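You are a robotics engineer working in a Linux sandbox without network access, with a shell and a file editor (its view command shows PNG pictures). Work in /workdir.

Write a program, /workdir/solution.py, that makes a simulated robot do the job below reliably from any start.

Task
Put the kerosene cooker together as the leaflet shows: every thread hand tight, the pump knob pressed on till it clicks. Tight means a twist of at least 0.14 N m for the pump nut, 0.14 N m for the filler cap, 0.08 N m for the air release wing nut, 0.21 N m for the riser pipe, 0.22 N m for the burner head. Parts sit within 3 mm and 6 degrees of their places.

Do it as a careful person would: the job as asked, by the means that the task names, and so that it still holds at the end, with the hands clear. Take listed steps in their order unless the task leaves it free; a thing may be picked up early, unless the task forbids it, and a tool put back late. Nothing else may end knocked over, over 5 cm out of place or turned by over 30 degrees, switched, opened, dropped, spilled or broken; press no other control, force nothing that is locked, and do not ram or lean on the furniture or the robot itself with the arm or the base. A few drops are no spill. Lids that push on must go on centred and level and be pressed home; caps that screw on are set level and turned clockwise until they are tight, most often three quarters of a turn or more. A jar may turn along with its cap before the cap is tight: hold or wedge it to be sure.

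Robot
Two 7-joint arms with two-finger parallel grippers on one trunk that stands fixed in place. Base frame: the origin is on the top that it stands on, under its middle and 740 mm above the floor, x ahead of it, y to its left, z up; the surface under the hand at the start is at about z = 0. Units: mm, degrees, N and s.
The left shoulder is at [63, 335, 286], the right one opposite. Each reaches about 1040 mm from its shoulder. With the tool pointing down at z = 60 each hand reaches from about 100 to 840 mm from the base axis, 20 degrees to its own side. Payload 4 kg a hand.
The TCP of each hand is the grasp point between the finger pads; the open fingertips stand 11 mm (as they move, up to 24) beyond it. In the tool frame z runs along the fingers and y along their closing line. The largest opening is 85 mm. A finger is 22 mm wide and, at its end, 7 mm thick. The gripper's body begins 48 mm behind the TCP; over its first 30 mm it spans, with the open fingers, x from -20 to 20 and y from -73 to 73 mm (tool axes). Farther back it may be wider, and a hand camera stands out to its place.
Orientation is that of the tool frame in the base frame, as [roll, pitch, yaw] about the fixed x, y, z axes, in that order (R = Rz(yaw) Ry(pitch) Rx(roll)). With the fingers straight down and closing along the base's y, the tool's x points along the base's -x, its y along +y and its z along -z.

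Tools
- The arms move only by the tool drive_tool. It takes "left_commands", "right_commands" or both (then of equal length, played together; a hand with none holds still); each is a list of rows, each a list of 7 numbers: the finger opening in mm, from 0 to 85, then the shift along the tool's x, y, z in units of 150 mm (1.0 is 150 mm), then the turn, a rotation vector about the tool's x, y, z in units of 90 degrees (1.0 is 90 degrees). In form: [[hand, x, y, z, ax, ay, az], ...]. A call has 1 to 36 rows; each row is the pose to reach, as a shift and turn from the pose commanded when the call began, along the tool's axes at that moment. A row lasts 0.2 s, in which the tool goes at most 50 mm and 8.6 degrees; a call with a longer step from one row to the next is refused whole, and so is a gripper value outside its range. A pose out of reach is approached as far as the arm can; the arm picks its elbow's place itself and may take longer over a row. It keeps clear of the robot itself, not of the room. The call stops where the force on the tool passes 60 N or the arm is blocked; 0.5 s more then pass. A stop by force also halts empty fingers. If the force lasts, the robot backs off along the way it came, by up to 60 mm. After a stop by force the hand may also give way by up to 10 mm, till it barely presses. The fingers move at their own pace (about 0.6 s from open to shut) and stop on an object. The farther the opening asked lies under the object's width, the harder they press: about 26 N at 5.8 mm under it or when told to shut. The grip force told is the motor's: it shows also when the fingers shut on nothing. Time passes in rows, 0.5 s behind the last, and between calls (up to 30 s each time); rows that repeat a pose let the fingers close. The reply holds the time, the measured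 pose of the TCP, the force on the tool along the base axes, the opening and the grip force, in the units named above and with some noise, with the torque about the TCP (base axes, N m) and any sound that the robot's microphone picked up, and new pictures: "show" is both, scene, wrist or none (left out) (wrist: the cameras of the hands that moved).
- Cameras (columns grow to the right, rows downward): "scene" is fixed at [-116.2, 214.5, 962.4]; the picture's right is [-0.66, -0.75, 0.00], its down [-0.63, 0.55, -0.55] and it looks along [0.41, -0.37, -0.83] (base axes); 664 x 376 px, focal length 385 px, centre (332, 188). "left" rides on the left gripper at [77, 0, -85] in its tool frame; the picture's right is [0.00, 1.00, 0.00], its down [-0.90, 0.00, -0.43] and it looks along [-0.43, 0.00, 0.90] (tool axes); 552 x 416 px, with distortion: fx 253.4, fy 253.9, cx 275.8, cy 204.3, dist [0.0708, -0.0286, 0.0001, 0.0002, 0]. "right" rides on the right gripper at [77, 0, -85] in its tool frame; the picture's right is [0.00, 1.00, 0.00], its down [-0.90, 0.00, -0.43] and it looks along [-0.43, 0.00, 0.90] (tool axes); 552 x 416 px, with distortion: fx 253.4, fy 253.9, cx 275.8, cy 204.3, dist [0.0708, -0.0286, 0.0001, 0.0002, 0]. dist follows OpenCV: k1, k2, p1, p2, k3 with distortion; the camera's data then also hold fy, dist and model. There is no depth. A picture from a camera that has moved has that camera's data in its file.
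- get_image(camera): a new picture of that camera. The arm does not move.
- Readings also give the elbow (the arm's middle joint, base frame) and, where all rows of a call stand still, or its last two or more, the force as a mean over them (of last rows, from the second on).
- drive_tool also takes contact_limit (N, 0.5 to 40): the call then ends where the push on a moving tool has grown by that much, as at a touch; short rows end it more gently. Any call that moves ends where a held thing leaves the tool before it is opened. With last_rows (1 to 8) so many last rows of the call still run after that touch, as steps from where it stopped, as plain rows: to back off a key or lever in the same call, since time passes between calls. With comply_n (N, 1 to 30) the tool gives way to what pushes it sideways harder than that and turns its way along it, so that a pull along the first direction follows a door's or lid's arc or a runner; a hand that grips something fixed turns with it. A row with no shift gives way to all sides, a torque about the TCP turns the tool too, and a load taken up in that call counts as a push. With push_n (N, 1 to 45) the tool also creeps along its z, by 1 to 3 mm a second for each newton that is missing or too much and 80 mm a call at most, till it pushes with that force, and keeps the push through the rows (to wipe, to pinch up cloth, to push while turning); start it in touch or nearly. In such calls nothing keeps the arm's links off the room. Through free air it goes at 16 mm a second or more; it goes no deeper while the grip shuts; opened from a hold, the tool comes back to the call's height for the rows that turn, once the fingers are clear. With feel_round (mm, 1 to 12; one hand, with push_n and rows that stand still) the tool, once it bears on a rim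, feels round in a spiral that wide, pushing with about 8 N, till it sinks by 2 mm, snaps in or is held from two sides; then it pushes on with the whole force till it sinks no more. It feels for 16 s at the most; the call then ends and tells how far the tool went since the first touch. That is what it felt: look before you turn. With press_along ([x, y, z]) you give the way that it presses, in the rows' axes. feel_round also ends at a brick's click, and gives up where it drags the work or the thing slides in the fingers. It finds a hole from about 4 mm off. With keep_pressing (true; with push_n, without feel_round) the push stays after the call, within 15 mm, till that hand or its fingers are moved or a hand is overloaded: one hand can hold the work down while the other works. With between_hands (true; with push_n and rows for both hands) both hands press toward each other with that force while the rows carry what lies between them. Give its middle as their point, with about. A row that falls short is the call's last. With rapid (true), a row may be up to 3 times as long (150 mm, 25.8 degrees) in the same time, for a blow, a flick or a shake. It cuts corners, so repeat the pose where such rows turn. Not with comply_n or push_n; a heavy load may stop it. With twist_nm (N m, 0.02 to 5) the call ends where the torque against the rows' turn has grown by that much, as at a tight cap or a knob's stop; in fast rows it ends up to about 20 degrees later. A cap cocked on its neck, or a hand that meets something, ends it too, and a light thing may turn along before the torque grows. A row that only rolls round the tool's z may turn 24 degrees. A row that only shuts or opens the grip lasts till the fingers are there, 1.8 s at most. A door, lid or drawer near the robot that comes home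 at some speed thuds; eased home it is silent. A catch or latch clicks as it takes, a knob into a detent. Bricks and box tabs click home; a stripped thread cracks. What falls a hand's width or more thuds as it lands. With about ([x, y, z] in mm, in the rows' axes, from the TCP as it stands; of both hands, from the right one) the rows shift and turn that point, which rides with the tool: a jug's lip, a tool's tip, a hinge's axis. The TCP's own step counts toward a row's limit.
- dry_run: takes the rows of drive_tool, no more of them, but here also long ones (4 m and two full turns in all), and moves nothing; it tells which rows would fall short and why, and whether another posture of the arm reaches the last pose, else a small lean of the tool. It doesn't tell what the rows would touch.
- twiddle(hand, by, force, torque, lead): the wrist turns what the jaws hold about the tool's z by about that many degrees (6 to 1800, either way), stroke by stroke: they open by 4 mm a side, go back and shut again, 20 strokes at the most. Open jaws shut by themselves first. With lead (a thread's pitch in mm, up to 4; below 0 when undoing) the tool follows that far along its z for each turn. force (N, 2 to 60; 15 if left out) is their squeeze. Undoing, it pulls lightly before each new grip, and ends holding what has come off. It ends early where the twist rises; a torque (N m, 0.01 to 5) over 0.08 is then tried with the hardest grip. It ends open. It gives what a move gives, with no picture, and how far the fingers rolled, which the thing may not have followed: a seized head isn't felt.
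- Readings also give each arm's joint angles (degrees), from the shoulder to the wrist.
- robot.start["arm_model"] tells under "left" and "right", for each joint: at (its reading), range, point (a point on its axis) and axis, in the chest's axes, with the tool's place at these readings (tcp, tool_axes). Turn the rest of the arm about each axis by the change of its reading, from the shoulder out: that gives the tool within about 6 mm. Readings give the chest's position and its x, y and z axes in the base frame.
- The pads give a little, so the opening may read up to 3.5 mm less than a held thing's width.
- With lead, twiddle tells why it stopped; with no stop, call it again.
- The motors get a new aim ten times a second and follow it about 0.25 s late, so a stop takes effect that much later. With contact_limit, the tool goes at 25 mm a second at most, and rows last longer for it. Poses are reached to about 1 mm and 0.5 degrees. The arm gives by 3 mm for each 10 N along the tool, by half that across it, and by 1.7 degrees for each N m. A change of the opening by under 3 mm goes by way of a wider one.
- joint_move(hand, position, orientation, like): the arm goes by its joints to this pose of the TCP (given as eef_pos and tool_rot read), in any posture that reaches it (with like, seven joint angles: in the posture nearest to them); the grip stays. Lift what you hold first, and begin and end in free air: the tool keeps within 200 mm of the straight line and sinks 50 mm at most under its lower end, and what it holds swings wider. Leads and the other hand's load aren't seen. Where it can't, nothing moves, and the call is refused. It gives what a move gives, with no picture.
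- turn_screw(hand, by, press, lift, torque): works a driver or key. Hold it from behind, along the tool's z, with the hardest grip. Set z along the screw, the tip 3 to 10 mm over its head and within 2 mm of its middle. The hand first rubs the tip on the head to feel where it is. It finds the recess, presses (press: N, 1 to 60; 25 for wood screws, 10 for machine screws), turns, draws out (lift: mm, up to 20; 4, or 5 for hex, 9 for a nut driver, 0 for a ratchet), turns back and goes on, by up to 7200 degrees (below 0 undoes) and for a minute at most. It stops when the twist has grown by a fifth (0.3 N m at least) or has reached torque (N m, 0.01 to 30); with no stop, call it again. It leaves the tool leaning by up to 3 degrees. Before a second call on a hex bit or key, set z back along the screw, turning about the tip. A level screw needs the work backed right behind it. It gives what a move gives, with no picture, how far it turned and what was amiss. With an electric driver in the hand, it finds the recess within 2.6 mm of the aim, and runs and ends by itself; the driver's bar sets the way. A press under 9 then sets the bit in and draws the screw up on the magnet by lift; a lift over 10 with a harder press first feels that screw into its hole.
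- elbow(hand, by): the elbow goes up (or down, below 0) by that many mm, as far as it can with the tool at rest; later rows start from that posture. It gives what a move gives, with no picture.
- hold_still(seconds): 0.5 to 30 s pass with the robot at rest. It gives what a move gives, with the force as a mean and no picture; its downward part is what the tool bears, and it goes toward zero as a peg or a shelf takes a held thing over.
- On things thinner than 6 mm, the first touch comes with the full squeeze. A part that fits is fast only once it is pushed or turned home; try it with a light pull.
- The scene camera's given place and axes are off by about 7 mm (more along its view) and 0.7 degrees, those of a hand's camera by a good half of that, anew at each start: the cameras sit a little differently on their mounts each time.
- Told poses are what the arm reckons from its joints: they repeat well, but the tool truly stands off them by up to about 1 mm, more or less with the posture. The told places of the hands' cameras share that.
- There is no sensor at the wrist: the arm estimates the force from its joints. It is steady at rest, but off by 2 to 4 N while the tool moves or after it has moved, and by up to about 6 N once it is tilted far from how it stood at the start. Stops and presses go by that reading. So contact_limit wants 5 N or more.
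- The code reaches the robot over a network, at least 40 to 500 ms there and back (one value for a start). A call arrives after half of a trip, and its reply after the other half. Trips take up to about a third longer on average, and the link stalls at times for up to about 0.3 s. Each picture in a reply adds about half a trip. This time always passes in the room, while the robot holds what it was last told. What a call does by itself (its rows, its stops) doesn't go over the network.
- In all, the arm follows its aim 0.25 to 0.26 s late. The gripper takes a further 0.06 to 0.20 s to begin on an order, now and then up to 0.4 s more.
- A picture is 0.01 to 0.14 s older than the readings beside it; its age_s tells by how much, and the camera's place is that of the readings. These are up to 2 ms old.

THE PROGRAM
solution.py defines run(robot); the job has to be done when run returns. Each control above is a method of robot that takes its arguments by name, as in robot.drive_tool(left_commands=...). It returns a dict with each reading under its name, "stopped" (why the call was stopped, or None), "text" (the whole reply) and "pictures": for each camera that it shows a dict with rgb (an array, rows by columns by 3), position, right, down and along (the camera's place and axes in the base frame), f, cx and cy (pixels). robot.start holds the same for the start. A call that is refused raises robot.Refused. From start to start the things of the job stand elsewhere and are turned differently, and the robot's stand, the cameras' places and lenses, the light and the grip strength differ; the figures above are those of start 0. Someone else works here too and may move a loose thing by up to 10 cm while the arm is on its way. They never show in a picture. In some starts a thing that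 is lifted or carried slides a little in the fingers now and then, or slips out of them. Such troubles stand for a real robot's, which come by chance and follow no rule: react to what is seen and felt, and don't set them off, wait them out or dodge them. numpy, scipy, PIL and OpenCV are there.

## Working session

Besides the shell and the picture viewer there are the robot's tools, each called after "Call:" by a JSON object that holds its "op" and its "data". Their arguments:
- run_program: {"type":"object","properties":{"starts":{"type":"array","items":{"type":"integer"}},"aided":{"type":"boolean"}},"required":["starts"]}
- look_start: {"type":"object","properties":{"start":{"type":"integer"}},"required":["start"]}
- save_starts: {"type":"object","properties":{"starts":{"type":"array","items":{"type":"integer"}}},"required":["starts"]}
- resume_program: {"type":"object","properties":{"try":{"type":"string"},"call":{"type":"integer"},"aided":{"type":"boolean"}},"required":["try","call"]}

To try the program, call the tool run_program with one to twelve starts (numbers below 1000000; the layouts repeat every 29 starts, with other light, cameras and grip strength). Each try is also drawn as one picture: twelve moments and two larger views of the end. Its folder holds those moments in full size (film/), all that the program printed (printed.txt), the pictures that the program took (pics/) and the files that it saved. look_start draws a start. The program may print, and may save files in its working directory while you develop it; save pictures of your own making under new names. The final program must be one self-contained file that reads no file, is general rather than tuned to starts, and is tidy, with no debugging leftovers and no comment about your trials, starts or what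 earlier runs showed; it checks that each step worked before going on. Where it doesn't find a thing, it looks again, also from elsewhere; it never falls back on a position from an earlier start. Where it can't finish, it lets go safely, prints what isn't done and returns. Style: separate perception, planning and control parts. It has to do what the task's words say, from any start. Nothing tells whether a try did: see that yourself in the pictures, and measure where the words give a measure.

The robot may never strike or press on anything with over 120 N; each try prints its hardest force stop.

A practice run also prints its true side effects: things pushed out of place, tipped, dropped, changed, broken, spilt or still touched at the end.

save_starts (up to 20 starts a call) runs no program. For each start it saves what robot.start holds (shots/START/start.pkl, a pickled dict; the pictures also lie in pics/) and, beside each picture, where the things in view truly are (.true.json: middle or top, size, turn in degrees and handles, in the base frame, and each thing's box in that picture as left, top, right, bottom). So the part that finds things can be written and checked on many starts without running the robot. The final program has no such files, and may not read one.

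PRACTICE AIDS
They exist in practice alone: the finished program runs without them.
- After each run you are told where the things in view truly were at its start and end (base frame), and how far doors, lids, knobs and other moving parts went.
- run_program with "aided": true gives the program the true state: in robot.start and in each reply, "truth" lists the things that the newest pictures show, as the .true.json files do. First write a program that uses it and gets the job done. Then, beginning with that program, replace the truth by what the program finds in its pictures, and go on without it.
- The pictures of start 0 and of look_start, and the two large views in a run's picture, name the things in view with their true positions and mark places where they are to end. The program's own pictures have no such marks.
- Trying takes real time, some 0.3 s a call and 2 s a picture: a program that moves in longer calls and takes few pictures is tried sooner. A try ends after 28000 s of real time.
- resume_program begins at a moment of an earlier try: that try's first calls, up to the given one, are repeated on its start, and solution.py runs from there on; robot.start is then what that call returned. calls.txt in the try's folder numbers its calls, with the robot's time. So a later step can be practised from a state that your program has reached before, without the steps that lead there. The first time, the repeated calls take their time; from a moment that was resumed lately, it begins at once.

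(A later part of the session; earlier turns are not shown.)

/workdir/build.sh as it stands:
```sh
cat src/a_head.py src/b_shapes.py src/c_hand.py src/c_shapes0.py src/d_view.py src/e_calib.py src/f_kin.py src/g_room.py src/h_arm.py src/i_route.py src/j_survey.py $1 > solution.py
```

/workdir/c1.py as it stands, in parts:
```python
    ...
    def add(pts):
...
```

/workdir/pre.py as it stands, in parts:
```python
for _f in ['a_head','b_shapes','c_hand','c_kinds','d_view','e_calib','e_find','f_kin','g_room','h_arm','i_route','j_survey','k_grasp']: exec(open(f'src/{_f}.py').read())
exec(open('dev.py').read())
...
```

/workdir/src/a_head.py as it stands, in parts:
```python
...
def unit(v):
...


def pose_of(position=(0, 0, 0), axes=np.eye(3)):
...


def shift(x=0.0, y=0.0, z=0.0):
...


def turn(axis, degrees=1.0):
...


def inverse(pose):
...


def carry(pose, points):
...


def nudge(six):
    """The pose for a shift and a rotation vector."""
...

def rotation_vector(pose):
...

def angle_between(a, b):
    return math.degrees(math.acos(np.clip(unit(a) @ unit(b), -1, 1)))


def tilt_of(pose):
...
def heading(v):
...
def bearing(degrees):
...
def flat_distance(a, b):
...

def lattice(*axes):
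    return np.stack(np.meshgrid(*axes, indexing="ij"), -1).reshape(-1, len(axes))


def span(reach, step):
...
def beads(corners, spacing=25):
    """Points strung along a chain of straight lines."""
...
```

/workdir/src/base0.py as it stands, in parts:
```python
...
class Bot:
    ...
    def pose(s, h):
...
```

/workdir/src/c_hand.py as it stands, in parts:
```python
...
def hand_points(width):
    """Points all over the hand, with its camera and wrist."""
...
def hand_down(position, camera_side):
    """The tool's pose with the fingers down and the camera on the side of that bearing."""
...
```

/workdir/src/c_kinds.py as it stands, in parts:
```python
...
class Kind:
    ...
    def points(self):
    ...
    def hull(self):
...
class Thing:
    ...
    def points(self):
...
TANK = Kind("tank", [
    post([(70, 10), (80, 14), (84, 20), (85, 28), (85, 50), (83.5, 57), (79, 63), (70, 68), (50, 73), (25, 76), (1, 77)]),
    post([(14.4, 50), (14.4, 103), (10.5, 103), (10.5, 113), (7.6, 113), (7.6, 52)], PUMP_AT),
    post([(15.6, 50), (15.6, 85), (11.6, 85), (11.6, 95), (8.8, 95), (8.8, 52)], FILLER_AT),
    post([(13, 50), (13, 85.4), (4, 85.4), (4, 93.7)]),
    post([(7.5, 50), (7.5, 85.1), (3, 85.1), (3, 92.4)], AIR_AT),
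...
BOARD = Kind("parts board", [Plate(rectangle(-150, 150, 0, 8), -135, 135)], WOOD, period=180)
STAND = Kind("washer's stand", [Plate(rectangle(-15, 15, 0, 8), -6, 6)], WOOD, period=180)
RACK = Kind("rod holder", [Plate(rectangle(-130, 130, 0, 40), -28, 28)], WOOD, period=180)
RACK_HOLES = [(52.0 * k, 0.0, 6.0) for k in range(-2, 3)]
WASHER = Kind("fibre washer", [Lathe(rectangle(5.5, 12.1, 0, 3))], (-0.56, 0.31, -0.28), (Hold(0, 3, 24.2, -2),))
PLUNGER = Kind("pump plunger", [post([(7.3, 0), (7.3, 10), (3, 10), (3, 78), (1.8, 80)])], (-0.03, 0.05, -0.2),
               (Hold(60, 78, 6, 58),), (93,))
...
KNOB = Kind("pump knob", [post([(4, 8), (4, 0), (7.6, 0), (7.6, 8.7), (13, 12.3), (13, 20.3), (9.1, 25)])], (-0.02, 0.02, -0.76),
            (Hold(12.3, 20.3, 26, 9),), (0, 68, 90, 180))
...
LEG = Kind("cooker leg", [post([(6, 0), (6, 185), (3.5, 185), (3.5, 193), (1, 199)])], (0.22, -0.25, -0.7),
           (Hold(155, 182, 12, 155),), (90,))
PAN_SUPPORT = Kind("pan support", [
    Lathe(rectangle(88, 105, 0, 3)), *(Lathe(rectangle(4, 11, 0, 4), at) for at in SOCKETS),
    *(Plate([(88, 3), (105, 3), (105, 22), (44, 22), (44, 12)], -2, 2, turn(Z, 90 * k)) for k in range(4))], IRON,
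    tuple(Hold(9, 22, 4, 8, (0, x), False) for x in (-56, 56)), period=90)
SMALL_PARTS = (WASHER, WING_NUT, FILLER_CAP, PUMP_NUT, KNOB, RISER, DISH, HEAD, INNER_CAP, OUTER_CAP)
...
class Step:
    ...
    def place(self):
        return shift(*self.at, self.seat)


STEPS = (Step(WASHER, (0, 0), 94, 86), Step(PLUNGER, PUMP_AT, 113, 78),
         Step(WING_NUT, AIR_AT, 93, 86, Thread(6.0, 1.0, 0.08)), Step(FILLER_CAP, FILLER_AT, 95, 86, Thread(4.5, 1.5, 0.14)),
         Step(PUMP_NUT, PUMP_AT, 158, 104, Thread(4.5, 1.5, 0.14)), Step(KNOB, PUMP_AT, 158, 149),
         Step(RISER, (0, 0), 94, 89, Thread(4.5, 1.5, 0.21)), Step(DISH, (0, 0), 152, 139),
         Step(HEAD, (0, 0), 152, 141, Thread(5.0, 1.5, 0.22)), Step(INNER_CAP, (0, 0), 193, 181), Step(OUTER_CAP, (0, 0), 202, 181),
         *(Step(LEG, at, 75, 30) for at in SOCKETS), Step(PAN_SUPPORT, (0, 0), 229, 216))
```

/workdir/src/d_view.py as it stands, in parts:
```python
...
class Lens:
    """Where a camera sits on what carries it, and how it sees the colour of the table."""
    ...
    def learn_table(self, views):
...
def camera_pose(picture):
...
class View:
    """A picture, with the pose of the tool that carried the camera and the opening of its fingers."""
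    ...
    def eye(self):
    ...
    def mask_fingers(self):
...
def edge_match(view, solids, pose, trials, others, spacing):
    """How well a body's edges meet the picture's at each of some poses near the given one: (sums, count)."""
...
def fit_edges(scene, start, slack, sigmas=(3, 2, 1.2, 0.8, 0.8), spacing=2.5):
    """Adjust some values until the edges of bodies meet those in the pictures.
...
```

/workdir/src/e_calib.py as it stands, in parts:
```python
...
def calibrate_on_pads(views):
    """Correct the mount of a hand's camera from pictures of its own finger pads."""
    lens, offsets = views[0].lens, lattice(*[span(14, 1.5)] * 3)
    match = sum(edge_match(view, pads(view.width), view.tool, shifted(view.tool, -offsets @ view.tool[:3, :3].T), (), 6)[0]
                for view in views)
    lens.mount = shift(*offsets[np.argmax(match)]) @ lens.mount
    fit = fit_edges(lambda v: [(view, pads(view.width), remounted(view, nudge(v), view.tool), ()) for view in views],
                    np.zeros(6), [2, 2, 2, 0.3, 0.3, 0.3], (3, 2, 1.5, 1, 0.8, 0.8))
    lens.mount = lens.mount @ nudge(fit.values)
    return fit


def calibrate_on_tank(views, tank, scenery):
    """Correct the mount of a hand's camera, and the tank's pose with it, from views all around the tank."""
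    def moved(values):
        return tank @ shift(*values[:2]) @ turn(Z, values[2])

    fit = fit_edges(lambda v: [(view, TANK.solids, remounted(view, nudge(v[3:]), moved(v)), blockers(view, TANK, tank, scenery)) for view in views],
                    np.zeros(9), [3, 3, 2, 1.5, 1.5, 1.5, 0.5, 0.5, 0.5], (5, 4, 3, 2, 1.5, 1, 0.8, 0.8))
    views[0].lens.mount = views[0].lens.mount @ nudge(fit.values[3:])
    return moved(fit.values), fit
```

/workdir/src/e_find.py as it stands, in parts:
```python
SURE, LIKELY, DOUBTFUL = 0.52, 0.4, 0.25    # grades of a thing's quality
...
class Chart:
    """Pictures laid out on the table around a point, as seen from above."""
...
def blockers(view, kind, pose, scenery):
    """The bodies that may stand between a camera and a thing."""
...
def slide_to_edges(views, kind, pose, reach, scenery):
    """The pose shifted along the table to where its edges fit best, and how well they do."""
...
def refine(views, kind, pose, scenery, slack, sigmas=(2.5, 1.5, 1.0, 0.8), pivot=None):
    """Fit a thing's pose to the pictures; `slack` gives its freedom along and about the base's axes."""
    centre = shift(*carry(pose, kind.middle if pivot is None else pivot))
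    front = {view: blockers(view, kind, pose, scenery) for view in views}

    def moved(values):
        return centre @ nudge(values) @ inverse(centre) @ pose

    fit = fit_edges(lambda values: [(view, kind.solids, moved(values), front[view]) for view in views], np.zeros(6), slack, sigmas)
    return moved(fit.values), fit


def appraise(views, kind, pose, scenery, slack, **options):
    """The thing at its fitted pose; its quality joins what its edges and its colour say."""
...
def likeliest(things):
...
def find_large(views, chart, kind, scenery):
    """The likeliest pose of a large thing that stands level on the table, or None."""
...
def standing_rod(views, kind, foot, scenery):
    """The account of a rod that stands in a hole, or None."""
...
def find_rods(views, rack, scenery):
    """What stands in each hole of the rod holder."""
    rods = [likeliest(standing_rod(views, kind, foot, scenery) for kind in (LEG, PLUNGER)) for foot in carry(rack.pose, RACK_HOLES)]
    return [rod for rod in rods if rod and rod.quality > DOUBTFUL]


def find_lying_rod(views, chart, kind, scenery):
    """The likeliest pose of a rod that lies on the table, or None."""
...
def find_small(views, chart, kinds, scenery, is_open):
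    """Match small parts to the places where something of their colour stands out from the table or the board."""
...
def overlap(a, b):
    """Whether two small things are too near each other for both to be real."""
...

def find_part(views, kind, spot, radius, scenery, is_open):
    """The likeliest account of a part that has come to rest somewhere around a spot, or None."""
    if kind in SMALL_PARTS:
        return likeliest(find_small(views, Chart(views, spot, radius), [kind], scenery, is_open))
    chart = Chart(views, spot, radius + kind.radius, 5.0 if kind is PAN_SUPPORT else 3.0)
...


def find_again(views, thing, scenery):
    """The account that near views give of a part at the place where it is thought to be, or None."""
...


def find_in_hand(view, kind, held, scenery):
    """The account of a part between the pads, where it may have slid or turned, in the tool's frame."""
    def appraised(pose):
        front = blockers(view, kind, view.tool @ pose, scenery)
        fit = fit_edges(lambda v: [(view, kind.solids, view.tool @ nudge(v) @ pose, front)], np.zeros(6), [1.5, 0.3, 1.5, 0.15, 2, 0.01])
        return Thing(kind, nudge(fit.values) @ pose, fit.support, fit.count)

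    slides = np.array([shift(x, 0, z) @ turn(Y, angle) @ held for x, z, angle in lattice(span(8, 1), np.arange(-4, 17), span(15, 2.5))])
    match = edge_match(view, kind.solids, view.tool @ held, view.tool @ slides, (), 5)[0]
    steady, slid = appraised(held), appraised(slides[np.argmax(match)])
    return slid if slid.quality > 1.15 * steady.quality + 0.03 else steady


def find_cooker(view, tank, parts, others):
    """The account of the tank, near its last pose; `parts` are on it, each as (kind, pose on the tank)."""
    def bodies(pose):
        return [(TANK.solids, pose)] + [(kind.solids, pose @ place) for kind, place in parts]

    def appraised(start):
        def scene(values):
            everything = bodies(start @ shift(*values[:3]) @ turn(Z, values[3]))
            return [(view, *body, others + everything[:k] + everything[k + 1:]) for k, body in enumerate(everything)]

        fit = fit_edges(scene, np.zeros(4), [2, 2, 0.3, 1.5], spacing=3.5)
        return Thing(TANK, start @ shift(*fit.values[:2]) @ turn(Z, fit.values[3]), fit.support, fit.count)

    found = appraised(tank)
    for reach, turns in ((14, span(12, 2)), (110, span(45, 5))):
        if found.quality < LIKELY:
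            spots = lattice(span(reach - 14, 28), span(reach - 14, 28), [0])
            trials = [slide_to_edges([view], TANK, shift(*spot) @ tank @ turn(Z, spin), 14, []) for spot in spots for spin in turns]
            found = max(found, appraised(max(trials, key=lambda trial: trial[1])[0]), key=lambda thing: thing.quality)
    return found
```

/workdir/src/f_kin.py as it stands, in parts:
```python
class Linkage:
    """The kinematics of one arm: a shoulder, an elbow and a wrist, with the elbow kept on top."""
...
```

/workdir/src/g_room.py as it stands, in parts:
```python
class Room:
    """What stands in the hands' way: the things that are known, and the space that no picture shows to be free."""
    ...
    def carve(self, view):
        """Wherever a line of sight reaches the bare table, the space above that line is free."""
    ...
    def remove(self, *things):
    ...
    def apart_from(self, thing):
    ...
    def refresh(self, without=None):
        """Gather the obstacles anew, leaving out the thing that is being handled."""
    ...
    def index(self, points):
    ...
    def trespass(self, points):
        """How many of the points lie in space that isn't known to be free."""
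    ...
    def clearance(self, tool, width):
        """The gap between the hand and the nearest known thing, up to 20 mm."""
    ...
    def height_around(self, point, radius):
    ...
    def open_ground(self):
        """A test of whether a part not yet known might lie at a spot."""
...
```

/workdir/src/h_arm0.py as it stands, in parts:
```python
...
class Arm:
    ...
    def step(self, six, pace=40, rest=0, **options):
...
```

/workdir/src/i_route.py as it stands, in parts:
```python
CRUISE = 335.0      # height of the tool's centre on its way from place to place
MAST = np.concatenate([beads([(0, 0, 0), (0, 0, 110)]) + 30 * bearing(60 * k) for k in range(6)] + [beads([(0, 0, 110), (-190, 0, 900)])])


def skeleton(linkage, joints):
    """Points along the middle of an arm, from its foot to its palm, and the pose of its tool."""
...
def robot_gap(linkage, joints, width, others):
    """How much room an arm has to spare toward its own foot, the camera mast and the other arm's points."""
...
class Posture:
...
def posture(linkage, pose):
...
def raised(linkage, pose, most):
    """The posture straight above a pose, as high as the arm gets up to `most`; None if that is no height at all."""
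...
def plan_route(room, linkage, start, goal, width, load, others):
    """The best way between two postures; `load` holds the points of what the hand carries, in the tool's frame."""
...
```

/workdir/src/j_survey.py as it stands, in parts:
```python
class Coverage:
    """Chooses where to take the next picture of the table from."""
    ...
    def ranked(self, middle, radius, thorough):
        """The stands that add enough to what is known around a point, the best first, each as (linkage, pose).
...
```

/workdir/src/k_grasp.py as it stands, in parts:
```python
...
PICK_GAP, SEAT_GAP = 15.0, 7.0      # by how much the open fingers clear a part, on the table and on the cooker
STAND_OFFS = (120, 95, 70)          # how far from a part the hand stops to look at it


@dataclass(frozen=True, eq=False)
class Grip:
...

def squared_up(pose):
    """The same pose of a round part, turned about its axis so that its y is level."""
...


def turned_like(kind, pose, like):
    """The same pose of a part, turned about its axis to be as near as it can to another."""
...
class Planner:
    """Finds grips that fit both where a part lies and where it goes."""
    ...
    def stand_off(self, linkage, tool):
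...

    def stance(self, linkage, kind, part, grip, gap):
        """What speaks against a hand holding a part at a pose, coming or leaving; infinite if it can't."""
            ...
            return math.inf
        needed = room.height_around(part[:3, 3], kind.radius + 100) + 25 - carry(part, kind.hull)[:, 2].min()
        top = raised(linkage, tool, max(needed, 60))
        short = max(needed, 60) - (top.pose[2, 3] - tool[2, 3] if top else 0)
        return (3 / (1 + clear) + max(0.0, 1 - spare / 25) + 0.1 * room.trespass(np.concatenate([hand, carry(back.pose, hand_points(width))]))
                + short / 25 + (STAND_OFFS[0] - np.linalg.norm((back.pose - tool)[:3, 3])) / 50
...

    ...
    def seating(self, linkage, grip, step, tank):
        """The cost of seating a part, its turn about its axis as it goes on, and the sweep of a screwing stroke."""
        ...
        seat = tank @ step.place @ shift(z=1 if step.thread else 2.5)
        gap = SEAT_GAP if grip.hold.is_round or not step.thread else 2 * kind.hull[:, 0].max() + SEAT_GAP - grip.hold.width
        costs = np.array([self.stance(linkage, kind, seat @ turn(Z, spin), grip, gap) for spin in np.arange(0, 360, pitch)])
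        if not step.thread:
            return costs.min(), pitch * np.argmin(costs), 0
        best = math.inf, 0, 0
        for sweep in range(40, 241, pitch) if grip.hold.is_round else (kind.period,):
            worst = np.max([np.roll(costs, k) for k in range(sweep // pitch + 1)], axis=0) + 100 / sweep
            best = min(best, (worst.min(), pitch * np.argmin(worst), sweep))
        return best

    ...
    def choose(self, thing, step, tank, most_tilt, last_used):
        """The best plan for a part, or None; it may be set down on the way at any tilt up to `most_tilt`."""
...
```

```bash
cd /workdir; cat > src/l_arm.py <<'EOF'


# =============================================================================
# Control: the arms
# =============================================================================

class Setback(Exception):
    """Something didn't work out as planned; `spot` tells where a part was lost, if one was."""

    def __init__(self, message, spot=None):
        super().__init__(message)
        self.spot = spot


@dataclass
class Load:
    """A part in a hand."""
    kind: Kind
    grip: Grip          # as it was planned
    held: np.ndarray    # its pose in the tool's frame, as it was last seen
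    origin: np.ndarray  # where it was taken from


class Arm:
    """One arm with its hand and camera; `aim` is the pose that the tool was last told to take."""

    def __init__(self, robot, side):
        self.robot, self.side, self.load, self.sounds = robot, side, None, []
        self.linkage = Linkage(robot.start["arm_model"][side], np.array(robot.start["chest position"]))
        self.note(robot.start)
        self.aim, self.opening = self.pose, min(85.0, self.width)
        self.told_mount = inverse(self.pose) @ camera_pose(robot.start["pictures"][side])
        self.lens = Lens(self.told_mount)

    def note(self, reply):
        read = {key[len(self.side) + 1:]: value for key, value in reply.items() if key.startswith(self.side)}
        self.pose = pose_of(read["eef_pos"], Rotation.from_euler("xyz", read["tool_rot"], degrees=True).as_matrix())
        self.joints, self.width, self.squeeze = np.array(read["joint angles"]), read["width"], read["gripper_force"]
        self.twist = read["wrist_torque"][2]
        self.fell_short = any("out of reach" in key for key in read)
        self.sounds.append(str(reply.get("heard", "")))

    def call(self, control, **arguments):
        try:
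            reply = getattr(self.robot, control)(**arguments)
        except self.robot.Refused as refusal:
            raise Setback(f"the {self.side} arm refused a move ({refusal})") from None
        self.note(reply)
        if self.load and not self.holds(self.load.grip.hold):
            self.aim, self.load = self.pose, None
            raise Setback("it slipped out of the fingers", self.pose[:3, 3])
        return reply

    def holds(self, hold):
        return self.width > hold.width - min(3.5, 0.45 * hold.width)

    @property
    def outline(self):
        return skeleton(self.linkage, self.joints)[0]

    @property
    def cargo(self):
        """Points of the part in the hand, in the tool's frame."""
        if not self.load:
            return np.zeros((0, 3))
        return carry(self.load.held, self.load.kind.points[::1 + len(self.load.kind.points) // 200])

    def drive(self, poses, opening=None, **options):
        """Lead the tool through the poses, a row each, and then set the fingers; tell whether it was stopped."""
        rows = [(self.opening, pose) for pose in poses]
        if opening is not None:
            rows.append((float(np.clip(opening, 0, 85)), poses[-1] if poses else self.aim))
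        for first in range(0, len(rows), 36):
            openings, goals = zip(*rows[first:first + 36])
            steps = [inverse(self.aim) @ goal for goal in goals]
            commands = np.c_[openings, [step[:3, 3] / 150 for step in steps], unwrapped(map(rotation_vector, steps)) / 90]
            self.reply = self.call("drive_tool", **{self.side + "_commands": commands.round(6).tolist()}, **options)
            stopped = self.reply["stopped"]
            if stopped or "push_n" in options:
                self.aim = nearest_on_way([self.aim, *goals], self.pose) if "row's line" in str(stopped) else self.pose
                return True
            self.aim, self.opening = goals[-1], openings[-1]
            if self.fell_short and np.linalg.norm((self.pose - self.aim)[:3, 3]) > 3:
                self.aim = self.pose
                raise Setback(f"the {self.side} arm fell short of its aim")
        return False

    def glide(self, pose, pace=35):
        """Go to a pose along a straight line, at most `pace` millimetres a row."""
        if self.drive(straight_line(self.aim, pose, pace)):
            raise Setback(f"the {self.side} hand met something")

    def probe(self, pose, force, pace=2):
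        """Go slowly toward a pose until the hand meets a force; tell whether it did."""
        return self.drive(straight_line(self.aim, pose, pace), contact_limit=force)

    def feel_round(self):
        """Rub a held part in a spiral on what it bears on, until it sinks in."""
        self.drive([self.aim] * 2, push_n=8, feel_round=4, press_along=(-self.aim[2, :3]).tolist())

    def swing(self, goal):
        """Go to a posture by the joints."""
        angles = Rotation.from_matrix(goal.pose[:3, :3]).as_euler("xyz", degrees=True)
        stopped = self.call("joint_move", hand=self.side, position=goal.pose[:3, 3].tolist(),
                            orientation=angles.tolist(), like=goal.joints.tolist())["stopped"]
        self.aim = self.pose if stopped else goal.pose
        if stopped:
            raise Setback(f"the {self.side} arm was stopped on its way")

    def follow(self, route):
        for goal in route.postures:
            change = np.abs(goal.joints - self.joints)
            plumb = flat_distance(goal.pose[:3, 3], self.aim[:3, 3]) < 10 and np.abs(goal.pose - self.aim)[:3, :3].max() < 0.1
            if plumb or change[:6].max() < 15 and change[6] < 40:
                self.glide(goal.pose)
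            else:
                self.swing(goal)

    def grip(self, opening):
        self.drive([], opening)

    def lift_elbow(self):
        """Rolling the hand to and fro lets the elbow sag sideways."""
        if abs(self.joints[2]) > 30:
            self.call("elbow", hand=self.side, by=120)

    def look(self):
        """Take a picture, in free air."""
        self.drive([self.aim], show="wrist")
        picture = self.reply["pictures"][self.side]
        self.aim = pose_of(self.pose[:3, 3], camera_pose(picture)[:3, :3] @ self.told_mount[:3, :3].T)
        return View(picture, self.lens, self.aim, self.width)
EOF
cat >> src/i_route.py <<'EOF'


def straight_line(start, end, pace):
    """Poses of the tool a row apart, from just after one pose to another."""
    change = inverse(start) @ end
    way, twist = change[:3, 3], rotation_vector(change)
    rolls_only = np.abs([*way, *twist[:2]]).max() < 1e-6
    count = max(1, math.ceil(np.linalg.norm(way) / pace), math.ceil(np.linalg.norm(twist) / (ROW_ROLL if rolls_only else ROW_TURN)))
    return [start @ shift(*way * k / count) @ turn(twist, k / count) for k in range(1, count + 1)]


def arc(frame, grip, start, end, gently=False):
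    """Poses of the tool a row apart, as a part in its grip turns about the z of a frame between two angles."""
    rolls_only = np.abs(grip[:2, 2:]).max() < 1e-6 and not gently
    count = math.ceil(abs(end - start) / (ROW_ROLL if rolls_only else ROW_TURN))
    return [frame @ turn(Z, angle) @ grip for angle in np.linspace(start, end, count + 1)]


def nearest_on_way(poses, pose):
    """The pose on the straight way through some poses that is nearest to another."""
    way = [poses[0], *(step for a, b in itertools.pairwise(poses) for step in straight_line(a, b, 0.1))]
    return min(way, key=lambda step: np.linalg.norm((step - pose)[:3, 3]))
EOF
python - <<'EOF'
s=open('src/i_route.py').read()
s=s.replace("CRUISE = 335.0      # height of the tool's centre on its way from place to place\n","CRUISE = 335.0                  # height of the tool's centre on its way from place to place\nROW_TURN, ROW_ROLL = 8.0, 23.0  # how far the tool may turn in a row, and how far if it only rolls\n")
open('src/i_route.py','w').write(s)
s=open('src/a_head.py').read()
s=s.replace('''def angle_between(a, b):''','''def unwrapped(vectors):
    """Rotation vectors, each lengthened by whole turns so that it continues the one before."""
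    chain = [np.zeros(3)]
    for vector in vectors:
        chain.append(min((vector + 360 * k * unit(vector) for k in (0, -1, 1)), key=lambda v: np.linalg.norm(v - chain[-1])))
    return np.array(chain[1:])


def angle_between(a, b):''')
s=s.replace('''def lattice(*axes):''','''def pose_gap(a, b, reach):
    """How far apart two poses are, counting a turn by how far it moves points at some distance from their origin."""
    return np.linalg.norm((a - b)[:3, 3]) + reach * math.radians(np.linalg.norm(rotation_vector(inverse(a) @ b)))


def lattice(*axes):''')
open('src/a_head.py','w').write(s)

s=open('src/e_find.py').read()
old=s[s.index("def find_in_hand"):]
new='''def find_in_hand(view, kind, held, scenery):
    """The account of a part between the pads, where it may have slid or turned, in the tool's frame."""
    def appraised(pose, slack):
        front = blockers(view, kind, view.tool @ pose, scenery)
        fit = fit_edges(lambda v: [(view, kind.solids, view.tool @ nudge(v) @ pose, front)], np.zeros(6), slack)
        return Thing(kind, nudge(fit.values) @ pose, fit.support, fit.count)

    slides = np.array([shift(x, 0, z) @ turn(Y, angle) @ held for x, z, angle in lattice(span(8, 1), np.arange(-4, 17), span(15, 2.5))])
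    match = edge_match(view, kind.solids, view.tool @ held, view.tool @ slides, (), 5)[0]
    lean = 0.6 if kind.radius > 38 else 0.02
    steady = appraised(held, [1, 0.3, 0.02, lean / 3, lean, 0.01])
    slid = appraised(slides[np.argmax(match)], [1.5, 0.3, 1.5, lean / 3, 2, 0.01])
    return slid if slid.quality > 1.15 * steady.quality + 0.03 else steady


def find_cooker(view, tank, parts, others):
    """The account of the tank, near its last pose; `parts` are on it, each as (kind, pose on the tank)."""
    def moved(start, values):
        return start @ shift(*values[:3]) @ turn(Z, values[3])

    def appraised(start):
        def scene(values):
            bodies = [(kind.solids, moved(start, values) @ place) for kind, place in [(TANK, np.eye(4)), *parts]]
            return [(view, *body, others + bodies[:k] + bodies[k + 1:]) for k, body in enumerate(bodies)]

        fit = fit_edges(scene, np.zeros(4), [2, 2, 0.2, 1.5], spacing=3.5)
        return Thing(TANK, moved(start, fit.values), fit.support, fit.count)

    tank = shift(z=-tank[2, 3]) @ tank
    found = appraised(tank)
    for reach, turns in ((14, span(12, 2)), (110, span(45, 5))):
        if found.quality < LIKELY:
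            spots = lattice(span(reach - 14, 28), span(reach - 14, 28), [0])
            trials = [slide_to_edges([view], TANK, shift(*spot) @ tank @ turn(Z, spin), 14, []) for spot in spots for spin in turns]
            found = max(found, appraised(max(trials, key=lambda trial: trial[1])[0]), key=lambda thing: thing.quality)
    return found
'''
s=s.replace(old,new); open('src/e_find.py','w').write(s)
EOF
cat > src/m_bench.py <<'EOF'


# =============================================================================
# Control: getting about, and keeping track of where things are
# =============================================================================

class Bench:
    """Both arms in their room."""

    AHEAD = np.array([400.0, 0.0, 0.0])     # where the search for the work begins

    def __init__(self, robot):
        self.arms = [Arm(robot, side) for side in ("left", "right")]
        self.room = Room([arm.linkage.foot for arm in self.arms])
        self.cameras, self.tank, self.fitted = [], None, {}

    def arm_of(self, linkage):
        return next(arm for arm in self.arms if arm.linkage is linkage)

    def partner(self, arm):
        return next(other for other in self.arms if other is not arm)

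    def route(self, arm, goal):
        return plan_route(self.room, arm.linkage, Posture(arm.joints, arm.aim), goal, arm.opening, arm.cargo, self.partner(arm).outline)

    def park(self, arm, busy):
        """Move an arm aside if that brings it clearly farther from some points."""
        def crowding(joints):
            return np.sum(np.maximum(0, 1 - cdist(skeleton(arm.linkage, joints)[0][14:], busy).min(1) / 330) ** 2)

        outward, now = np.sign(arm.linkage.foot[1]), crowding(arm.joints)
        poses = [hand_down(arm.linkage.foot + out * bearing(outward * side) + CRUISE * Z, outward * side)
                 for out in (300, 420) for side in range(-45, 106, 15)]
        goals = [goal for goal in (posture(arm.linkage, pose) for pose in poses) if goal and self.is_free(arm, goal)
                 and crowding(goal.joints) < 0.7 * now - 0.1]
        for goal in sorted(goals, key=lambda goal: crowding(goal.joints) + abs(goal.joints[0] - arm.joints[0]) / 300)[:6]:
            route = self.route(arm, goal)
            if not route.blocked and route.trespass < 10:
                return arm.follow(route)

    def travel(self, arm, pose, daring=True):
        """Bring a tool to a pose, with the other arm out of the way; only a daring move may graze what no picture showed."""
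        goal = posture(arm.linkage, pose)
        if goal is None:
            raise Setback(f"the {arm.side} arm can't reach the place")
        way = np.linspace(arm.joints, goal.joints, 5)
        self.park(self.partner(arm), np.concatenate([skeleton(arm.linkage, joints)[0][14:] for joints in way]))
        route = self.route(arm, goal)
        if route.blocked or route.trespass > 10 and not daring:
            raise Setback(f"the {arm.side} arm has no free way")
        arm.follow(route)

    def is_free(self, arm, goal):
        """Whether a posture is known to be clear of everything but the other arm, which can make way."""
        column = beads([self.partner(arm).linkage.foot, self.partner(arm).linkage.foot + 600 * Z])
        return (self.room.trespass(carry(goal.pose, hand_points(85.0)) - 10 * Z) == 0 and self.room.clearance(goal.pose, 85.0) > 15
                and robot_gap(arm.linkage, goal.joints, 85.0, column) > 10)

    def look(self, arm):
        view = arm.look().mask_fingers()
        self.room.carve(view)
        self.room.refresh()
        return view

    def view_from(self, arm, pose):
        """A picture from a pose, or None if the hand can't get there safely."""
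        goal = posture(arm.linkage, pose)
        if goal is None or not self.is_free(arm, goal):
            return None
        try:
            self.travel(arm, pose, daring=False)
            if arm.opening < 85:
                arm.grip(85)
            return self.look(arm)
        except Setback:
            return None

    def explore(self, coverage, middle, radius, count, thorough=False):
        """Take up to so many pictures of the table around a point, each from where it adds most."""
        views = []
        for _ in range(count):
            stands = coverage.ranked(middle, radius, thorough)
            view = next(filter(None, (self.view_from(self.arm_of(linkage), pose) for linkage, pose in stands)), None)
            if view is None:
                break
            coverage.add(view)
            views.append(view)
        return views

    def first_views(self, arm):
        """Look around on the spot, and learn from the pictures how the camera sits and how it sees the table."""
        roll, views = turn(Z, -60 * np.sign(arm.joints[6] * arm.linkage.signs[6])), []
        for opening in (85, 45, 12):
            arm.drive(straight_line(arm.aim, arm.aim @ roll, 1) if views else [], opening)
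            views.append(arm.look())
        calibrate_on_pads(views)
        arm.lens.learn_table([view.mask_fingers() for view in views])
        for view in views:
            self.room.carve(view)
        self.room.refresh()
        self.cameras.append((arm.linkage, views[0]))
        return views

    def tank_views(self, arm):
        """Look at the tank from all around, and correct the camera's mount by it."""
        out = (self.tank.middle - arm.linkage.foot) * [1, 1, 0]
        stand = arm.linkage.foot + unit(out) * np.clip(np.linalg.norm(out), 260, 640) + 175 * Z
        if flat_distance(stand, self.tank.middle) > 130:
            return []
        rolls = sorted((-120, 0, 120), key=lambda roll: roll * arm.joints[6] * arm.linkage.signs[6])
        views = list(filter(None, (self.view_from(arm, hand_down(stand, heading(out) + roll)) for roll in rolls)))
        if len(views) > 1:
            self.tank.pose = calibrate_on_tank(views, self.tank.pose, self.room.apart_from(self.tank))
        return views

    def survey(self):
        """Find the tank and everything that belongs to it."""
        views = [view for arm in self.arms for view in self.first_views(arm)]
        coverage = Coverage(self.room, self.cameras, views)
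        for radius in (450, 600, 800):
            views += self.explore(coverage, self.AHEAD, radius, 5)
            self.tank = find_large(views, Chart(views, self.AHEAD, radius + 150, 5.0), TANK, [])
            if self.tank and self.tank.quality > LIKELY:
                break
        else:
            raise Setback("the tank is nowhere to be seen")
        self.room.add(self.tank)
        views += self.explore(coverage, self.tank.middle, 600, 12)
        self.list_large(views, (BOARD, RACK, PAN_SUPPORT), self.tank.middle, 750)
        for arm in self.arms:
            views += self.tank_views(arm)
        self.list_large(views, (BOARD, RACK, PAN_SUPPORT), self.tank.middle, 750)
        self.list_small(views, SMALL_PARTS, self.tank.middle, 630)

    def loose(self, *kinds):
        return [thing for thing in self.room.things if thing.kind in kinds and thing not in self.fitted]

    def list_large(self, views, kinds, middle, radius):
        """Find some large things anew around a point, and the rods with their holder."""
        chart = Chart(views, middle, radius, 5.0)
        for kind in kinds:
            stale = self.loose(kind) + [rod for rod in self.loose(LEG, PLUNGER) if kind is RACK and tilt_of(rod.pose) < 30]
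            scenery = [thing for thing in self.room.things if thing not in stale]
            found = find_large(views, chart, kind, scenery)
            if found and found.quality > DOUBTFUL:
                self.room.remove(*stale)
                self.room.add(found, *(find_rods(views, found, scenery + [found]) if kind is RACK else ()))

    def list_small(self, views, kinds, middle, radius):
        """Find some small parts anew around a point."""
        self.room.remove(*self.loose(*kinds))
        for thing in find_small(views, Chart(views, middle, radius), kinds, self.room.things, self.room.open_ground()):
            self.room.add(thing, *stand_under(thing, self.room.things))

    def locate(self, kind):
        """The likeliest loose part of a kind; it is searched for if none is known."""
        return max(self.loose(kind), key=lambda thing: thing.quality, default=None) or self.search(kind, self.tank.middle, 300)

    def search(self, kind, spot, least_radius=0):
        """Look for a part around the spot where it was lost, and then farther and farther."""
        coverage, views = Coverage(self.room, self.cameras, []), []
        for radius, count, least in ((150, 2, SURE), (150, 2, LIKELY), (300, 5, LIKELY), (750, 16, DOUBTFUL)):
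            if radius >= least_radius:
                views += self.explore(coverage, spot, radius, count, thorough=True)
                found = self.recognise(views, kind, spot, radius) if views else None
                if found and found.quality > least:
                    return found
        raise Setback(f"the {kind.name} is nowhere to be seen")

    def recognise(self, views, kind, spot, radius):
        """Bring what is known of a kind of part up to date from pictures around a spot; tell the likeliest."""
        if kind is PAN_SUPPORT:
            self.list_large(views, [kind], spot, radius + kind.radius)
        elif kind in SMALL_PARTS:
            unsure = [thing.kind for thing in self.loose(*SMALL_PARTS) if radius > 600 and thing.kind is not kind]
            self.list_small(views, [kind, *unsure], spot, radius)
        else:
            self.list_large(views, [RACK], spot, radius + RACK.radius)
            lying = find_lying_rod(views, Chart(views, spot, radius + kind.radius), kind, self.room.things)
            if lying and lying.quality > LIKELY:
                self.room.remove(*(rod for rod in self.loose(kind) if overlap(rod, lying) and tilt_of(rod.pose) > 30))
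                self.room.add(lying)
                return lying
        return max(self.loose(kind), key=lambda thing: thing.quality, default=None)

    def confirm(self, thing, views):
        """The part as near pictures show it."""
        seen = find_again(views, thing, self.room.apart_from(thing))
        self.room.remove(thing)
        if not seen or seen.quality < (DOUBTFUL if np.linalg.norm(seen.middle - thing.middle) < 4 else LIKELY):
            raise Setback("it isn't where it was seen", thing.middle)
        self.room.add(seen)
        return seen

    def sight_cooker(self, view, in_front):
        """Bring the pose of the tank and of all that is on it up to date."""
        found = find_cooker(view, self.tank.pose, [(thing.kind, place) for thing, place in self.fitted.items()], in_front)
        if found.quality < DOUBTFUL:
            raise Setback("the cooker can't be made out")
        self.tank.pose = found.pose
        for thing, place in self.fitted.items():
            thing.pose = found.pose @ place
        self.room.refresh()
EOF
cat > src/n_job.py <<'EOF'


# =============================================================================
# Control: putting the cooker together
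# =============================================================================

SQUEEZE = 8.0           # how far under a part's width the fingers are told to shut
SLIP_TWIST = 0.38       # N m at which the pads are to slip on a tight thread, before the tank turns along
FRICTION = 0.4


class Job:
    def __init__(self, robot):
        self.bench = Bench(robot)
        self.planner = Planner(self.bench.room, [arm.linkage for arm in self.bench.arms])
        self.last_used = None

    def carry_out(self, step):
        """Fetch the part for a step and mount it; after a setback, find it again and start over."""
        lost, staged = None, False
        for _ in range(10):
            try:
                self.put_back()
                thing, lost = self.bench.locate(step.kind) if lost is None else self.bench.search(step.kind, lost), None
                arm, plan = self.take(thing, step, staged)
                if plan.spot is None:
                    return self.mount(arm, step)
                self.set_down(arm, plan.spot)
                staged = True
            except Setback as setback:
                print(f"{step.kind.name}: {setback}")
                lost, staged = setback.spot, False
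        raise Setback(f"the {step.kind.name} could not be mounted")

    def plan(self, thing, step, staged):
        """How to take a part; one that was set down for a better grip shouldn't be set down the same way again."""
        for most_tilt in [tilt_of(thing.pose) - 45] * staged + [tilt_of(thing.pose) + 10]:
            plan = self.planner.choose(thing, step, self.bench.tank.pose, most_tilt, self.last_used)
            if plan:
                return plan
        self.bench.room.remove(thing)
        raise Setback("there is no way to take it", thing.middle)

    def take(self, thing, step, staged):
        """Close in on a part, looking at it on the way, and lift it; tell the arm and its plan."""
        for _ in range(4):
            plan = self.plan(thing, step, staged)
            arm, part, views = self.bench.arm_of(plan.linkage), plan.part, []
            self.last_used = plan.linkage
            arm.grip(plan.grip.hold.width + PICK_GAP)
            self.bench.travel(arm, self.planner.stand_off(arm.linkage, part @ plan.grip.pose).pose)
            while len(views) < 2 and pose_gap(part, plan.part, thing.kind.radius) < 6:
                if views:
                    arm.glide(part @ plan.grip.pose @ shift(z=-45))
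                views.append(self.bench.look(arm))
                thing = self.bench.confirm(thing, views)
                part = turned_like(thing.kind, thing.pose, plan.part)
            if pose_gap(part, plan.part, thing.kind.radius) < 6:
                self.lift(arm, thing, part, plan.grip)
                return arm, plan
        raise Setback("the pictures of it don't agree")

    def lift(self, arm, thing, part, grip):
        tool, opening = part @ grip.pose, arm.opening
        arrived = not arm.probe(tool, 10, pace=5) or pose_gap(arm.pose, tool, 0) < 2
        if arrived:
            arm.grip(grip.hold.width - SQUEEZE)
        if not arrived or not arm.holds(grip.hold) or arm.width > grip.hold.width + 2.5:
            arm.grip(opening)
            arm.glide(tool @ shift(z=-60))
            raise Setback("the fingers didn't close on it" if arrived else "the hand met something on the way to it")
        held = inverse(arm.pose) @ part
        arm.load = Load(thing.kind, grip, shift(*(held - inverse(grip.pose))[:3, 3] * [1, 0, 1]) @ inverse(grip.pose), part)
        self.bench.room.remove(thing)
        arm.glide((raised(arm.linkage, tool, self.planner.lift_needed(thing.kind, part)) or self.planner.stand_off(arm.linkage, tool)).pose, 20)

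    def check_hold(self, arm):
        """Look at the part in a hand, which may have slid; tell the view."""
        view = arm.look().mask_fingers()
        seen = find_in_hand(view, arm.load.kind, arm.load.held, self.bench.room.things)
        if seen.quality > DOUBTFUL:
            arm.load.held = seen.pose
        return view

    def release(self, arm):
        hold, arm.load = arm.load.grip.hold, None
        arm.grip(hold.width + SEAT_GAP)
        arm.glide(arm.aim @ shift(z=-45), 15)

    def set_down(self, arm, spot):
        load = arm.load
        self.bench.travel(arm, shift(z=45) @ spot @ inverse(load.held))
        self.check_hold(arm)
        arm.glide(shift(z=38 if load.kind in (LEG, PLUNGER) else 8) @ spot @ inverse(load.held))
        arm.probe(shift(z=-3) @ spot @ inverse(load.held), 6)
        self.bench.room.add(Thing(load.kind, spot))
        self.release(arm)

    def put_back(self):
        """Return whatever a failed attempt has left in a hand."""
        for arm in self.bench.arms:
            if arm.load:
                self.set_down(arm, arm.load.origin)

    def mount(self, arm, step):
        spin, sweep = self.insert(arm, step)
        if step.thread:
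            spin = Screwing(arm, step, spin, sweep).run()
        elif step.kind is KNOB:
            self.click_home(arm)
        self.release(arm)
        self.verify(arm, step.kind, step.place @ turn(Z, spin))

    def align(self, arm, step):
        """Bring the held part to just above what it goes onto; tell its turn there and the sweep of a stroke."""
        load, tank = arm.load, self.bench.tank

        def tool(height):
            return tank.pose @ shift(*step.at, step.entry + height) @ turn(Z, spin) @ inverse(load.held)

        for _ in range(4):
            slid = pose_gap(inverse(load.held), load.grip.pose, 30) > 3
            cost, spin, sweep = self.planner.seating(arm.linkage, Grip(load.grip.hold, inverse(load.held), 1) if slid else load.grip, step, tank.pose)
            if cost == math.inf:
                raise Setback("this grip can't seat it")
            self.bench.travel(arm, tool(HOVER))
            for height, lower, allowed in ((HOVER, 7, 6), (7, 2.5, 2.5)):
                view = self.check_hold(arm)
                self.bench.sight_cooker(view, [(load.kind.solids, view.tool @ load.held)])
                if pose_gap(arm.aim, tool(height), 20) > allowed:
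                    break
                arm.glide(tool(lower), 8)
            else:
                return spin, sweep
        raise Setback("it can't be lined up")

    def insert(self, arm, step):
        """Lower the held part until it rests on its seat or thread; tell its turn and the sweep of a stroke."""
        for attempt in range(4):
            spin, sweep = self.align(arm, step)
            start = arm.aim

            def depth():
                return (arm.pose @ arm.load.held - self.bench.tank.pose)[2, 3] - step.seat

            touched = arm.probe(shift(z=-depth() - 4) @ arm.aim, 6)
            if touched and depth() > step.give and attempt > 0:
                arm.feel_round()
                touched = arm.probe(shift(z=-depth() - 4) @ arm.aim, 6)
            if touched and depth() <= step.give:
                return spin, sweep
            arm.glide(shift(z=start[2, 3] - arm.aim[2, 3] + 10) @ arm.aim, 8)
        raise Setback("it doesn't go on")

    def click_home(self, arm):
        for force in (18, 30):
            arm.probe(shift(z=-16) @ arm.aim, force)
            if any("snap" in sound for sound in arm.sounds[-4:]):
                return
        arm.glide(shift(z=30) @ arm.aim, 8)
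        raise Setback("it doesn't click")

    def verify(self, arm, kind, place):
        """See that a part sits in its place, and count it as part of the cooker."""
        view = arm.look().mask_fingers()
        thing = Thing(kind, self.bench.tank.pose @ place)
        self.bench.fitted[thing] = place
        self.bench.room.add(thing)
        self.bench.sight_cooker(view, [])
        find_on_cooker([view], thing, self.bench.room.apart_from(thing))

    def stand_clear(self):
        """Put down what a hand still holds, and take both hands away from the work."""
        for arm in self.bench.arms:
            try:
                if arm.load:
                    self.set_down(arm, arm.load.origin)
                if self.bench.tank:
                    self.bench.park(arm, beads([self.bench.tank.middle, self.bench.tank.middle + 500 * Z]))
            except Setback as setback:
                print(f"while standing clear: {setback}")


class Screwing:
    """Turns a part that rests on its thread, stroke by stroke, until the pads feel it tight."""

    def __init__(self, arm, step, spin, sweep):
        self.arm, self.step, self.load, self.hold = arm, step, arm.load, arm.load.grip.hold
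        self.first, self.last, self.angle, self.turned = spin, spin - sweep, spin, 0.0
        self.frame = shift(*(arm.aim @ arm.load.held)[:3, 3]) @ turn(Z, heading((arm.aim @ arm.load.held)[:3, 0]) - spin)
        self.grip = inverse(arm.load.held)
        self.needed = 360 * step.thread.travel / step.thread.pitch
        self.force = SLIP_TWIST / (FRICTION * self.hold.width / 1000) if self.hold.is_round else math.inf
        self.under = arm.width - arm.opening

    def sunk(self, turned):
        return shift(z=-np.clip(turned, 0, self.needed) * self.step.thread.pitch / 360) @ self.frame

    def stroke(self, end):
        """Turn the part and let go of it; tell the twist with which it held against that."""
        arm, turned = self.arm, self.turned + self.angle - end
        gently = not self.hold.is_round and turned > self.needed - 150
        poses = arc(shift(z=-0.5) @ self.sunk(turned), self.grip, self.angle, end, gently)
        if arm.drive(poses + poses[-1:] * 2, **({} if self.hold.is_round else {"twist_nm": 0.3})):
            middle = (self.angle + end) / 2
            end = middle + heading((inverse(self.frame @ turn(Z, middle)) @ arm.aim @ inverse(self.grip))[:3, 0])
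        self.turned, self.angle, twist = self.turned + self.angle - end, end, arm.twist
        self.under = min(SQUEEZE, min(self.under, 5.8) * self.force / max(arm.squeeze, 1))
        arm.load = None
        arm.grip(turning_width(self.step.kind, self.hold) + SEAT_GAP)
        return twist - arm.twist

    def take_hold(self, start):
        """Turn the open hand back to an angle, or as far as a flat part allows, and close it again."""
        arm, period = self.arm, self.step.kind.period
        if not self.hold.is_round:
            start = self.angle + period * int((start - self.angle) / period + 0.03 * np.sign(start - self.angle))
        self.grip, self.frame[2, 3] = self.load.grip.pose, self.step.seat + self.step.thread.travel
        poses = arc(self.sunk(self.turned), self.grip, self.angle, start)
        arm.lift_elbow()
        stopped = arm.drive(straight_line(arm.aim, poses[0], 10) + poses[1:], self.hold.width - self.under)
        self.angle, self.load.held = start, inverse(self.grip)
        if stopped or not arm.holds(self.hold):
            arm.grip(self.hold.width + SEAT_GAP)
            arm.glide(arm.aim @ shift(z=-60))
            raise Setback("the fingers lost it between two strokes", self.frame[:3, 3])
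        arm.load = self.load

    def run(self):
        """Tell the part's turn when it is tight, with the open fingers still around it."""
        resisted, wanted = 0, 1.1 * self.step.thread.tight + 0.06
        while True:
            twist = self.stroke(self.last)
            resisted = resisted + 1 if twist > 0.13 else 0
            tight = resisted > (0 if twist > wanted else 1)
            if tight and self.turned > 0.6 * self.needed:
                return self.angle
            if tight or self.turned > self.needed + 720:
                self.take_off(tight)
            self.take_hold(self.first)

    def take_off(self, jammed):
        """Undo a part that has jammed or never caught, and lift it."""
        while jammed and self.turned > -200:
            self.take_hold(self.last)
            self.stroke(self.first)
        self.take_hold(self.angle)
        if self.arm.probe(shift(z=self.step.entry + 10 - (self.arm.aim @ self.load.held)[2, 3]) @ self.arm.aim, 7):
            self.arm.load = None
            self.arm.grip(self.hold.width + SEAT_GAP)
            self.arm.glide(self.arm.aim @ shift(z=-60))
            raise Setback("it neither tightens nor comes off", self.frame[:3, 3])
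        raise Setback("it jammed on the thread" if jammed else "the thread didn't catch")


def run(robot):
    job, steps = Job(robot), list(STEPS)
    try:
        job.bench.survey()
        while steps:
            job.carry_out(steps[0])
            print(f"{steps.pop(0).kind.name}: done")
    except Setback as setback:
        print(f"Stopped: {setback}. Not done: {', '.join(step.kind.name for step in steps)}.")
    job.stand_clear()
EOF
python - <<'EOF'
s=open('src/n_job.py').read()
s=s.replace('''    def release(self, arm):
        hold, arm.load = arm.load.grip.hold, None
        arm.grip(hold.width + SEAT_GAP)
        arm.glide(arm.aim @ shift(z=-45), 15)
''','''    def release(self, arm):
        if arm.load:
            hold, arm.load = arm.load.grip.hold, None
            arm.grip(hold.width + SEAT_GAP)
        arm.glide(arm.aim @ shift(z=-45), 15)
''')
open('src/n_job.py','w').write(s)
s=open('src/k_grasp.py').read()
s=s.replace("STAND_OFFS = (120, 95, 70)          # how far from a part the hand stops to look at it\n","STAND_OFFS = (120, 95, 70)          # how far from a part the hand stops to look at it\nHOVER = 25.0                        # how far above its entry a part stops to be lined up\n")
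s=s.replace('''        needed = room.height_around(part[:3, 3], kind.radius + 100) + 25 - carry(part, kind.hull)[:, 2].min()
        top = raised(linkage, tool, max(needed, 60))
        short = max(needed, 60) - (top.pose[2, 3] - tool[2, 3] if top else 0)
''','''        needed = self.lift_needed(kind, part)
        top = raised(linkage, tool, needed)
        short = needed - (top.pose[2, 3] - tool[2, 3] if top else 0)
''')
s=s.replace('''    def stance(self,''','''    def lift_needed(self, kind, part):
        """How far a part has to rise to clear what stands around it."""
        return max(60, self.room.height_around(part[:3, 3], kind.radius + 100) + 25 - carry(part, kind.hull)[:, 2].min())

    def stance(self,''')
s=s.replace('''        gap = SEAT_GAP if grip.hold.is_round or not step.thread else 2 * kind.hull[:, 0].max() + SEAT_GAP - grip.hold.width
        costs = np.array([self.stance(linkage, kind, seat @ turn(Z, spin), grip, gap) for spin in np.arange(0, 360, pitch)])
        if not step.thread:
            return costs.min(), pitch * np.argmin(costs), 0
''','''        gap = SEAT_GAP + (turning_width(kind, grip.hold) - grip.hold.width if step.thread else 0)
        spins = np.arange(0, 360, pitch)
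        costs = np.array([self.stance(linkage, kind, seat @ turn(Z, spin), grip, gap) for spin in spins])
        hover = tank @ shift(*step.at, step.entry + HOVER + 5)
        starts = np.array([0 if posture(linkage, hover @ turn(Z, spin) @ grip.pose) else math.inf for spin in spins])
        if not step.thread:
            return (costs + starts).min(), spins[np.argmin(costs + starts)], 0
''')
s=s.replace('''axis=0) + 100 / sweep
            best = min(best, (worst.min(), pitch * np.argmin(worst), sweep))''','''axis=0) + starts + 100 / sweep
            best = min(best, (worst.min(), spins[np.argmin(worst)], sweep))''')
s=s.replace('''def squared_up(pose):''','''def turning_width(kind, hold):
    """How far apart the fingers must be to turn around a part."""
    return hold.width if hold.is_round else 2 * kind.hull[:, 0].max()


def squared_up(pose):''')
open('src/k_grasp.py','w').write(s)
s=open('src/c_kinds.py').read()
s=s.replace('''        return shift(*self.at, self.seat)
''','''        return shift(*self.at, self.seat)

    @property
    def give(self):
        """How far above its seat the part may come to rest when it is merely lowered."""
        return self.thread.travel + 2 if self.thread else 8.5 if self.kind is KNOB else 4
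''')
open('src/c_kinds.py','w').write(s)
s=open('src/e_calib.py').read()
s=s.replace("    return moved(fit.values), fit\n","    return moved(fit.values)\n").replace("    lens.mount = lens.mount @ nudge(fit.values)\n    return fit\n","    lens.mount = lens.mount @ nudge(fit.values)\n")
s=s.replace("Correct the mount of a hand's camera, and the tank's pose with it, from views all around the tank.","Correct the mount of a hand's camera from views all around the tank; tell the tank's pose.")
open('src/e_calib.py','w').write(s)
s=open('src/e_find.py').read()
old=s[s.index("def find_part("):s.index("def find_again")]
s=s.replace(old,'''def stand_under(thing, scenery):
    """The little stand that a washer lies on, if it does."""
    boards = [board for board in scenery if board.kind is BOARD and thing.kind is WASHER and thing.pose[2, 3] > BOARD.height + 4]
    return [Thing(STAND, pose_of((*thing.middle[:2], BOARD.height), board.pose[:3, :3])) for board in boards]


''')
s=s.replace('''    """What stands in each hole of the rod holder."""
    rods = [likeliest(standing_rod(views, kind, foot, scenery) for kind in (LEG, PLUNGER)) for foot in carry(rack.pose, RACK_HOLES)]
    return [rod for rod in rods if rod and rod.quality > DOUBTFUL]
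''','''    """What stands in each hole of the rod holder; where the pictures don't show that, a leg may."""
    rods = []
    for foot in carry(rack.pose, RACK_HOLES):
        rod = likeliest(standing_rod(views, kind, foot, scenery) for kind in (LEG, PLUNGER))
        rods.append(rod if rod and rod.quality > DOUBTFUL else Thing(LEG, shift(*foot), 0.0))
    return rods
''')
s+='''

def find_on_cooker(views, thing, scenery):
    """The account of a part that should sit in its place on the cooker."""
    return appraise(views, thing.kind, thing.pose, scenery, [0.3, 0.3, 1.5, 1, 1, 3], pivot=(0, 0, 0))
'''
open('src/e_find.py','w').write(s)
EOF
git -C /workdir status 2>&1 | head -1; mkdir -p old; mv src/h_arm.py src/h_arm0.py src/base0.py src/c_shapes0.py old/; sed -i "s/'f_kin','g_room','h_arm','i_route','j_survey','k_grasp'/'f_kin','g_room','i_route','j_survey','k_grasp','l_arm','m_bench','n_job'/" pre.py; python pre.py
```

```text
bash: line 915: git: command not found
```

```bash
cd /workdir; ls src old; wc -l src/*.py; head -1 pre.py; python pre.py && echo loads; tail -15 src/n_job.py; grep -n "def " src/e_find.py | tail -8
```

```text
old:
base0.py
c_shapes0.py
h_arm.py
h_arm0.py

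src:
a_head.py
b_shapes.py
c_hand.py
c_kinds.py
d_view.py
e_calib.py
e_find.py
f_kin.py
g_room.py
i_route.py
j_survey.py
k_grasp.py
l_arm.py
m_bench.py
n_job.py
   114 src/a_head.py
   148 src/b_shapes.py
    42 src/c_hand.py
   154 src/c_kinds.py
   195 src/d_view.py
    27 src/e_calib.py
   329 src/e_find.py
    46 src/f_kin.py
    94 src/g_room.py
   117 src/i_route.py
    37 src/j_survey.py
   180 src/k_grasp.py
   132 src/l_arm.py
   203 src/m_bench.py
   266 src/n_job.py
  2084 total
for _f in ['a_head','b_shapes','c_hand','c_kinds','d_view','e_calib','e_find','f_kin','g_room','i_route','j_survey','k_grasp','l_arm','m_bench','n_job']: exec(open(f'src/{_f}.py').read())
loads
            self.arm.glide(self.arm.aim @ shift(z=-60))
            raise Setback("it neither tightens nor comes off", self.frame[:3, 3])
        raise Setback("it jammed on the thread" if jammed else "the thread didn't catch")


def run(robot):
    job, steps = Job(robot), list(STEPS)
    try:
        job.bench.survey()
        while steps:
            job.carry_out(steps[0])
            print(f"{steps.pop(0).kind.name}: done")
    except Setback as setback:
        print(f"Stopped: {setback}. Not done: {', '.join(step.kind.name for step in steps)}.")
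    job.stand_clear()
274:def find_again(views, thing, scenery):
289:def find_in_hand(view, kind, held, scenery):
291:    def appraised(pose, slack):
304:def find_cooker(view, tank, parts, others):
306:    def moved(start, values):
309:    def appraised(start):
310:        def scene(values):
327:def find_on_cooker(views, thing, scenery):
```

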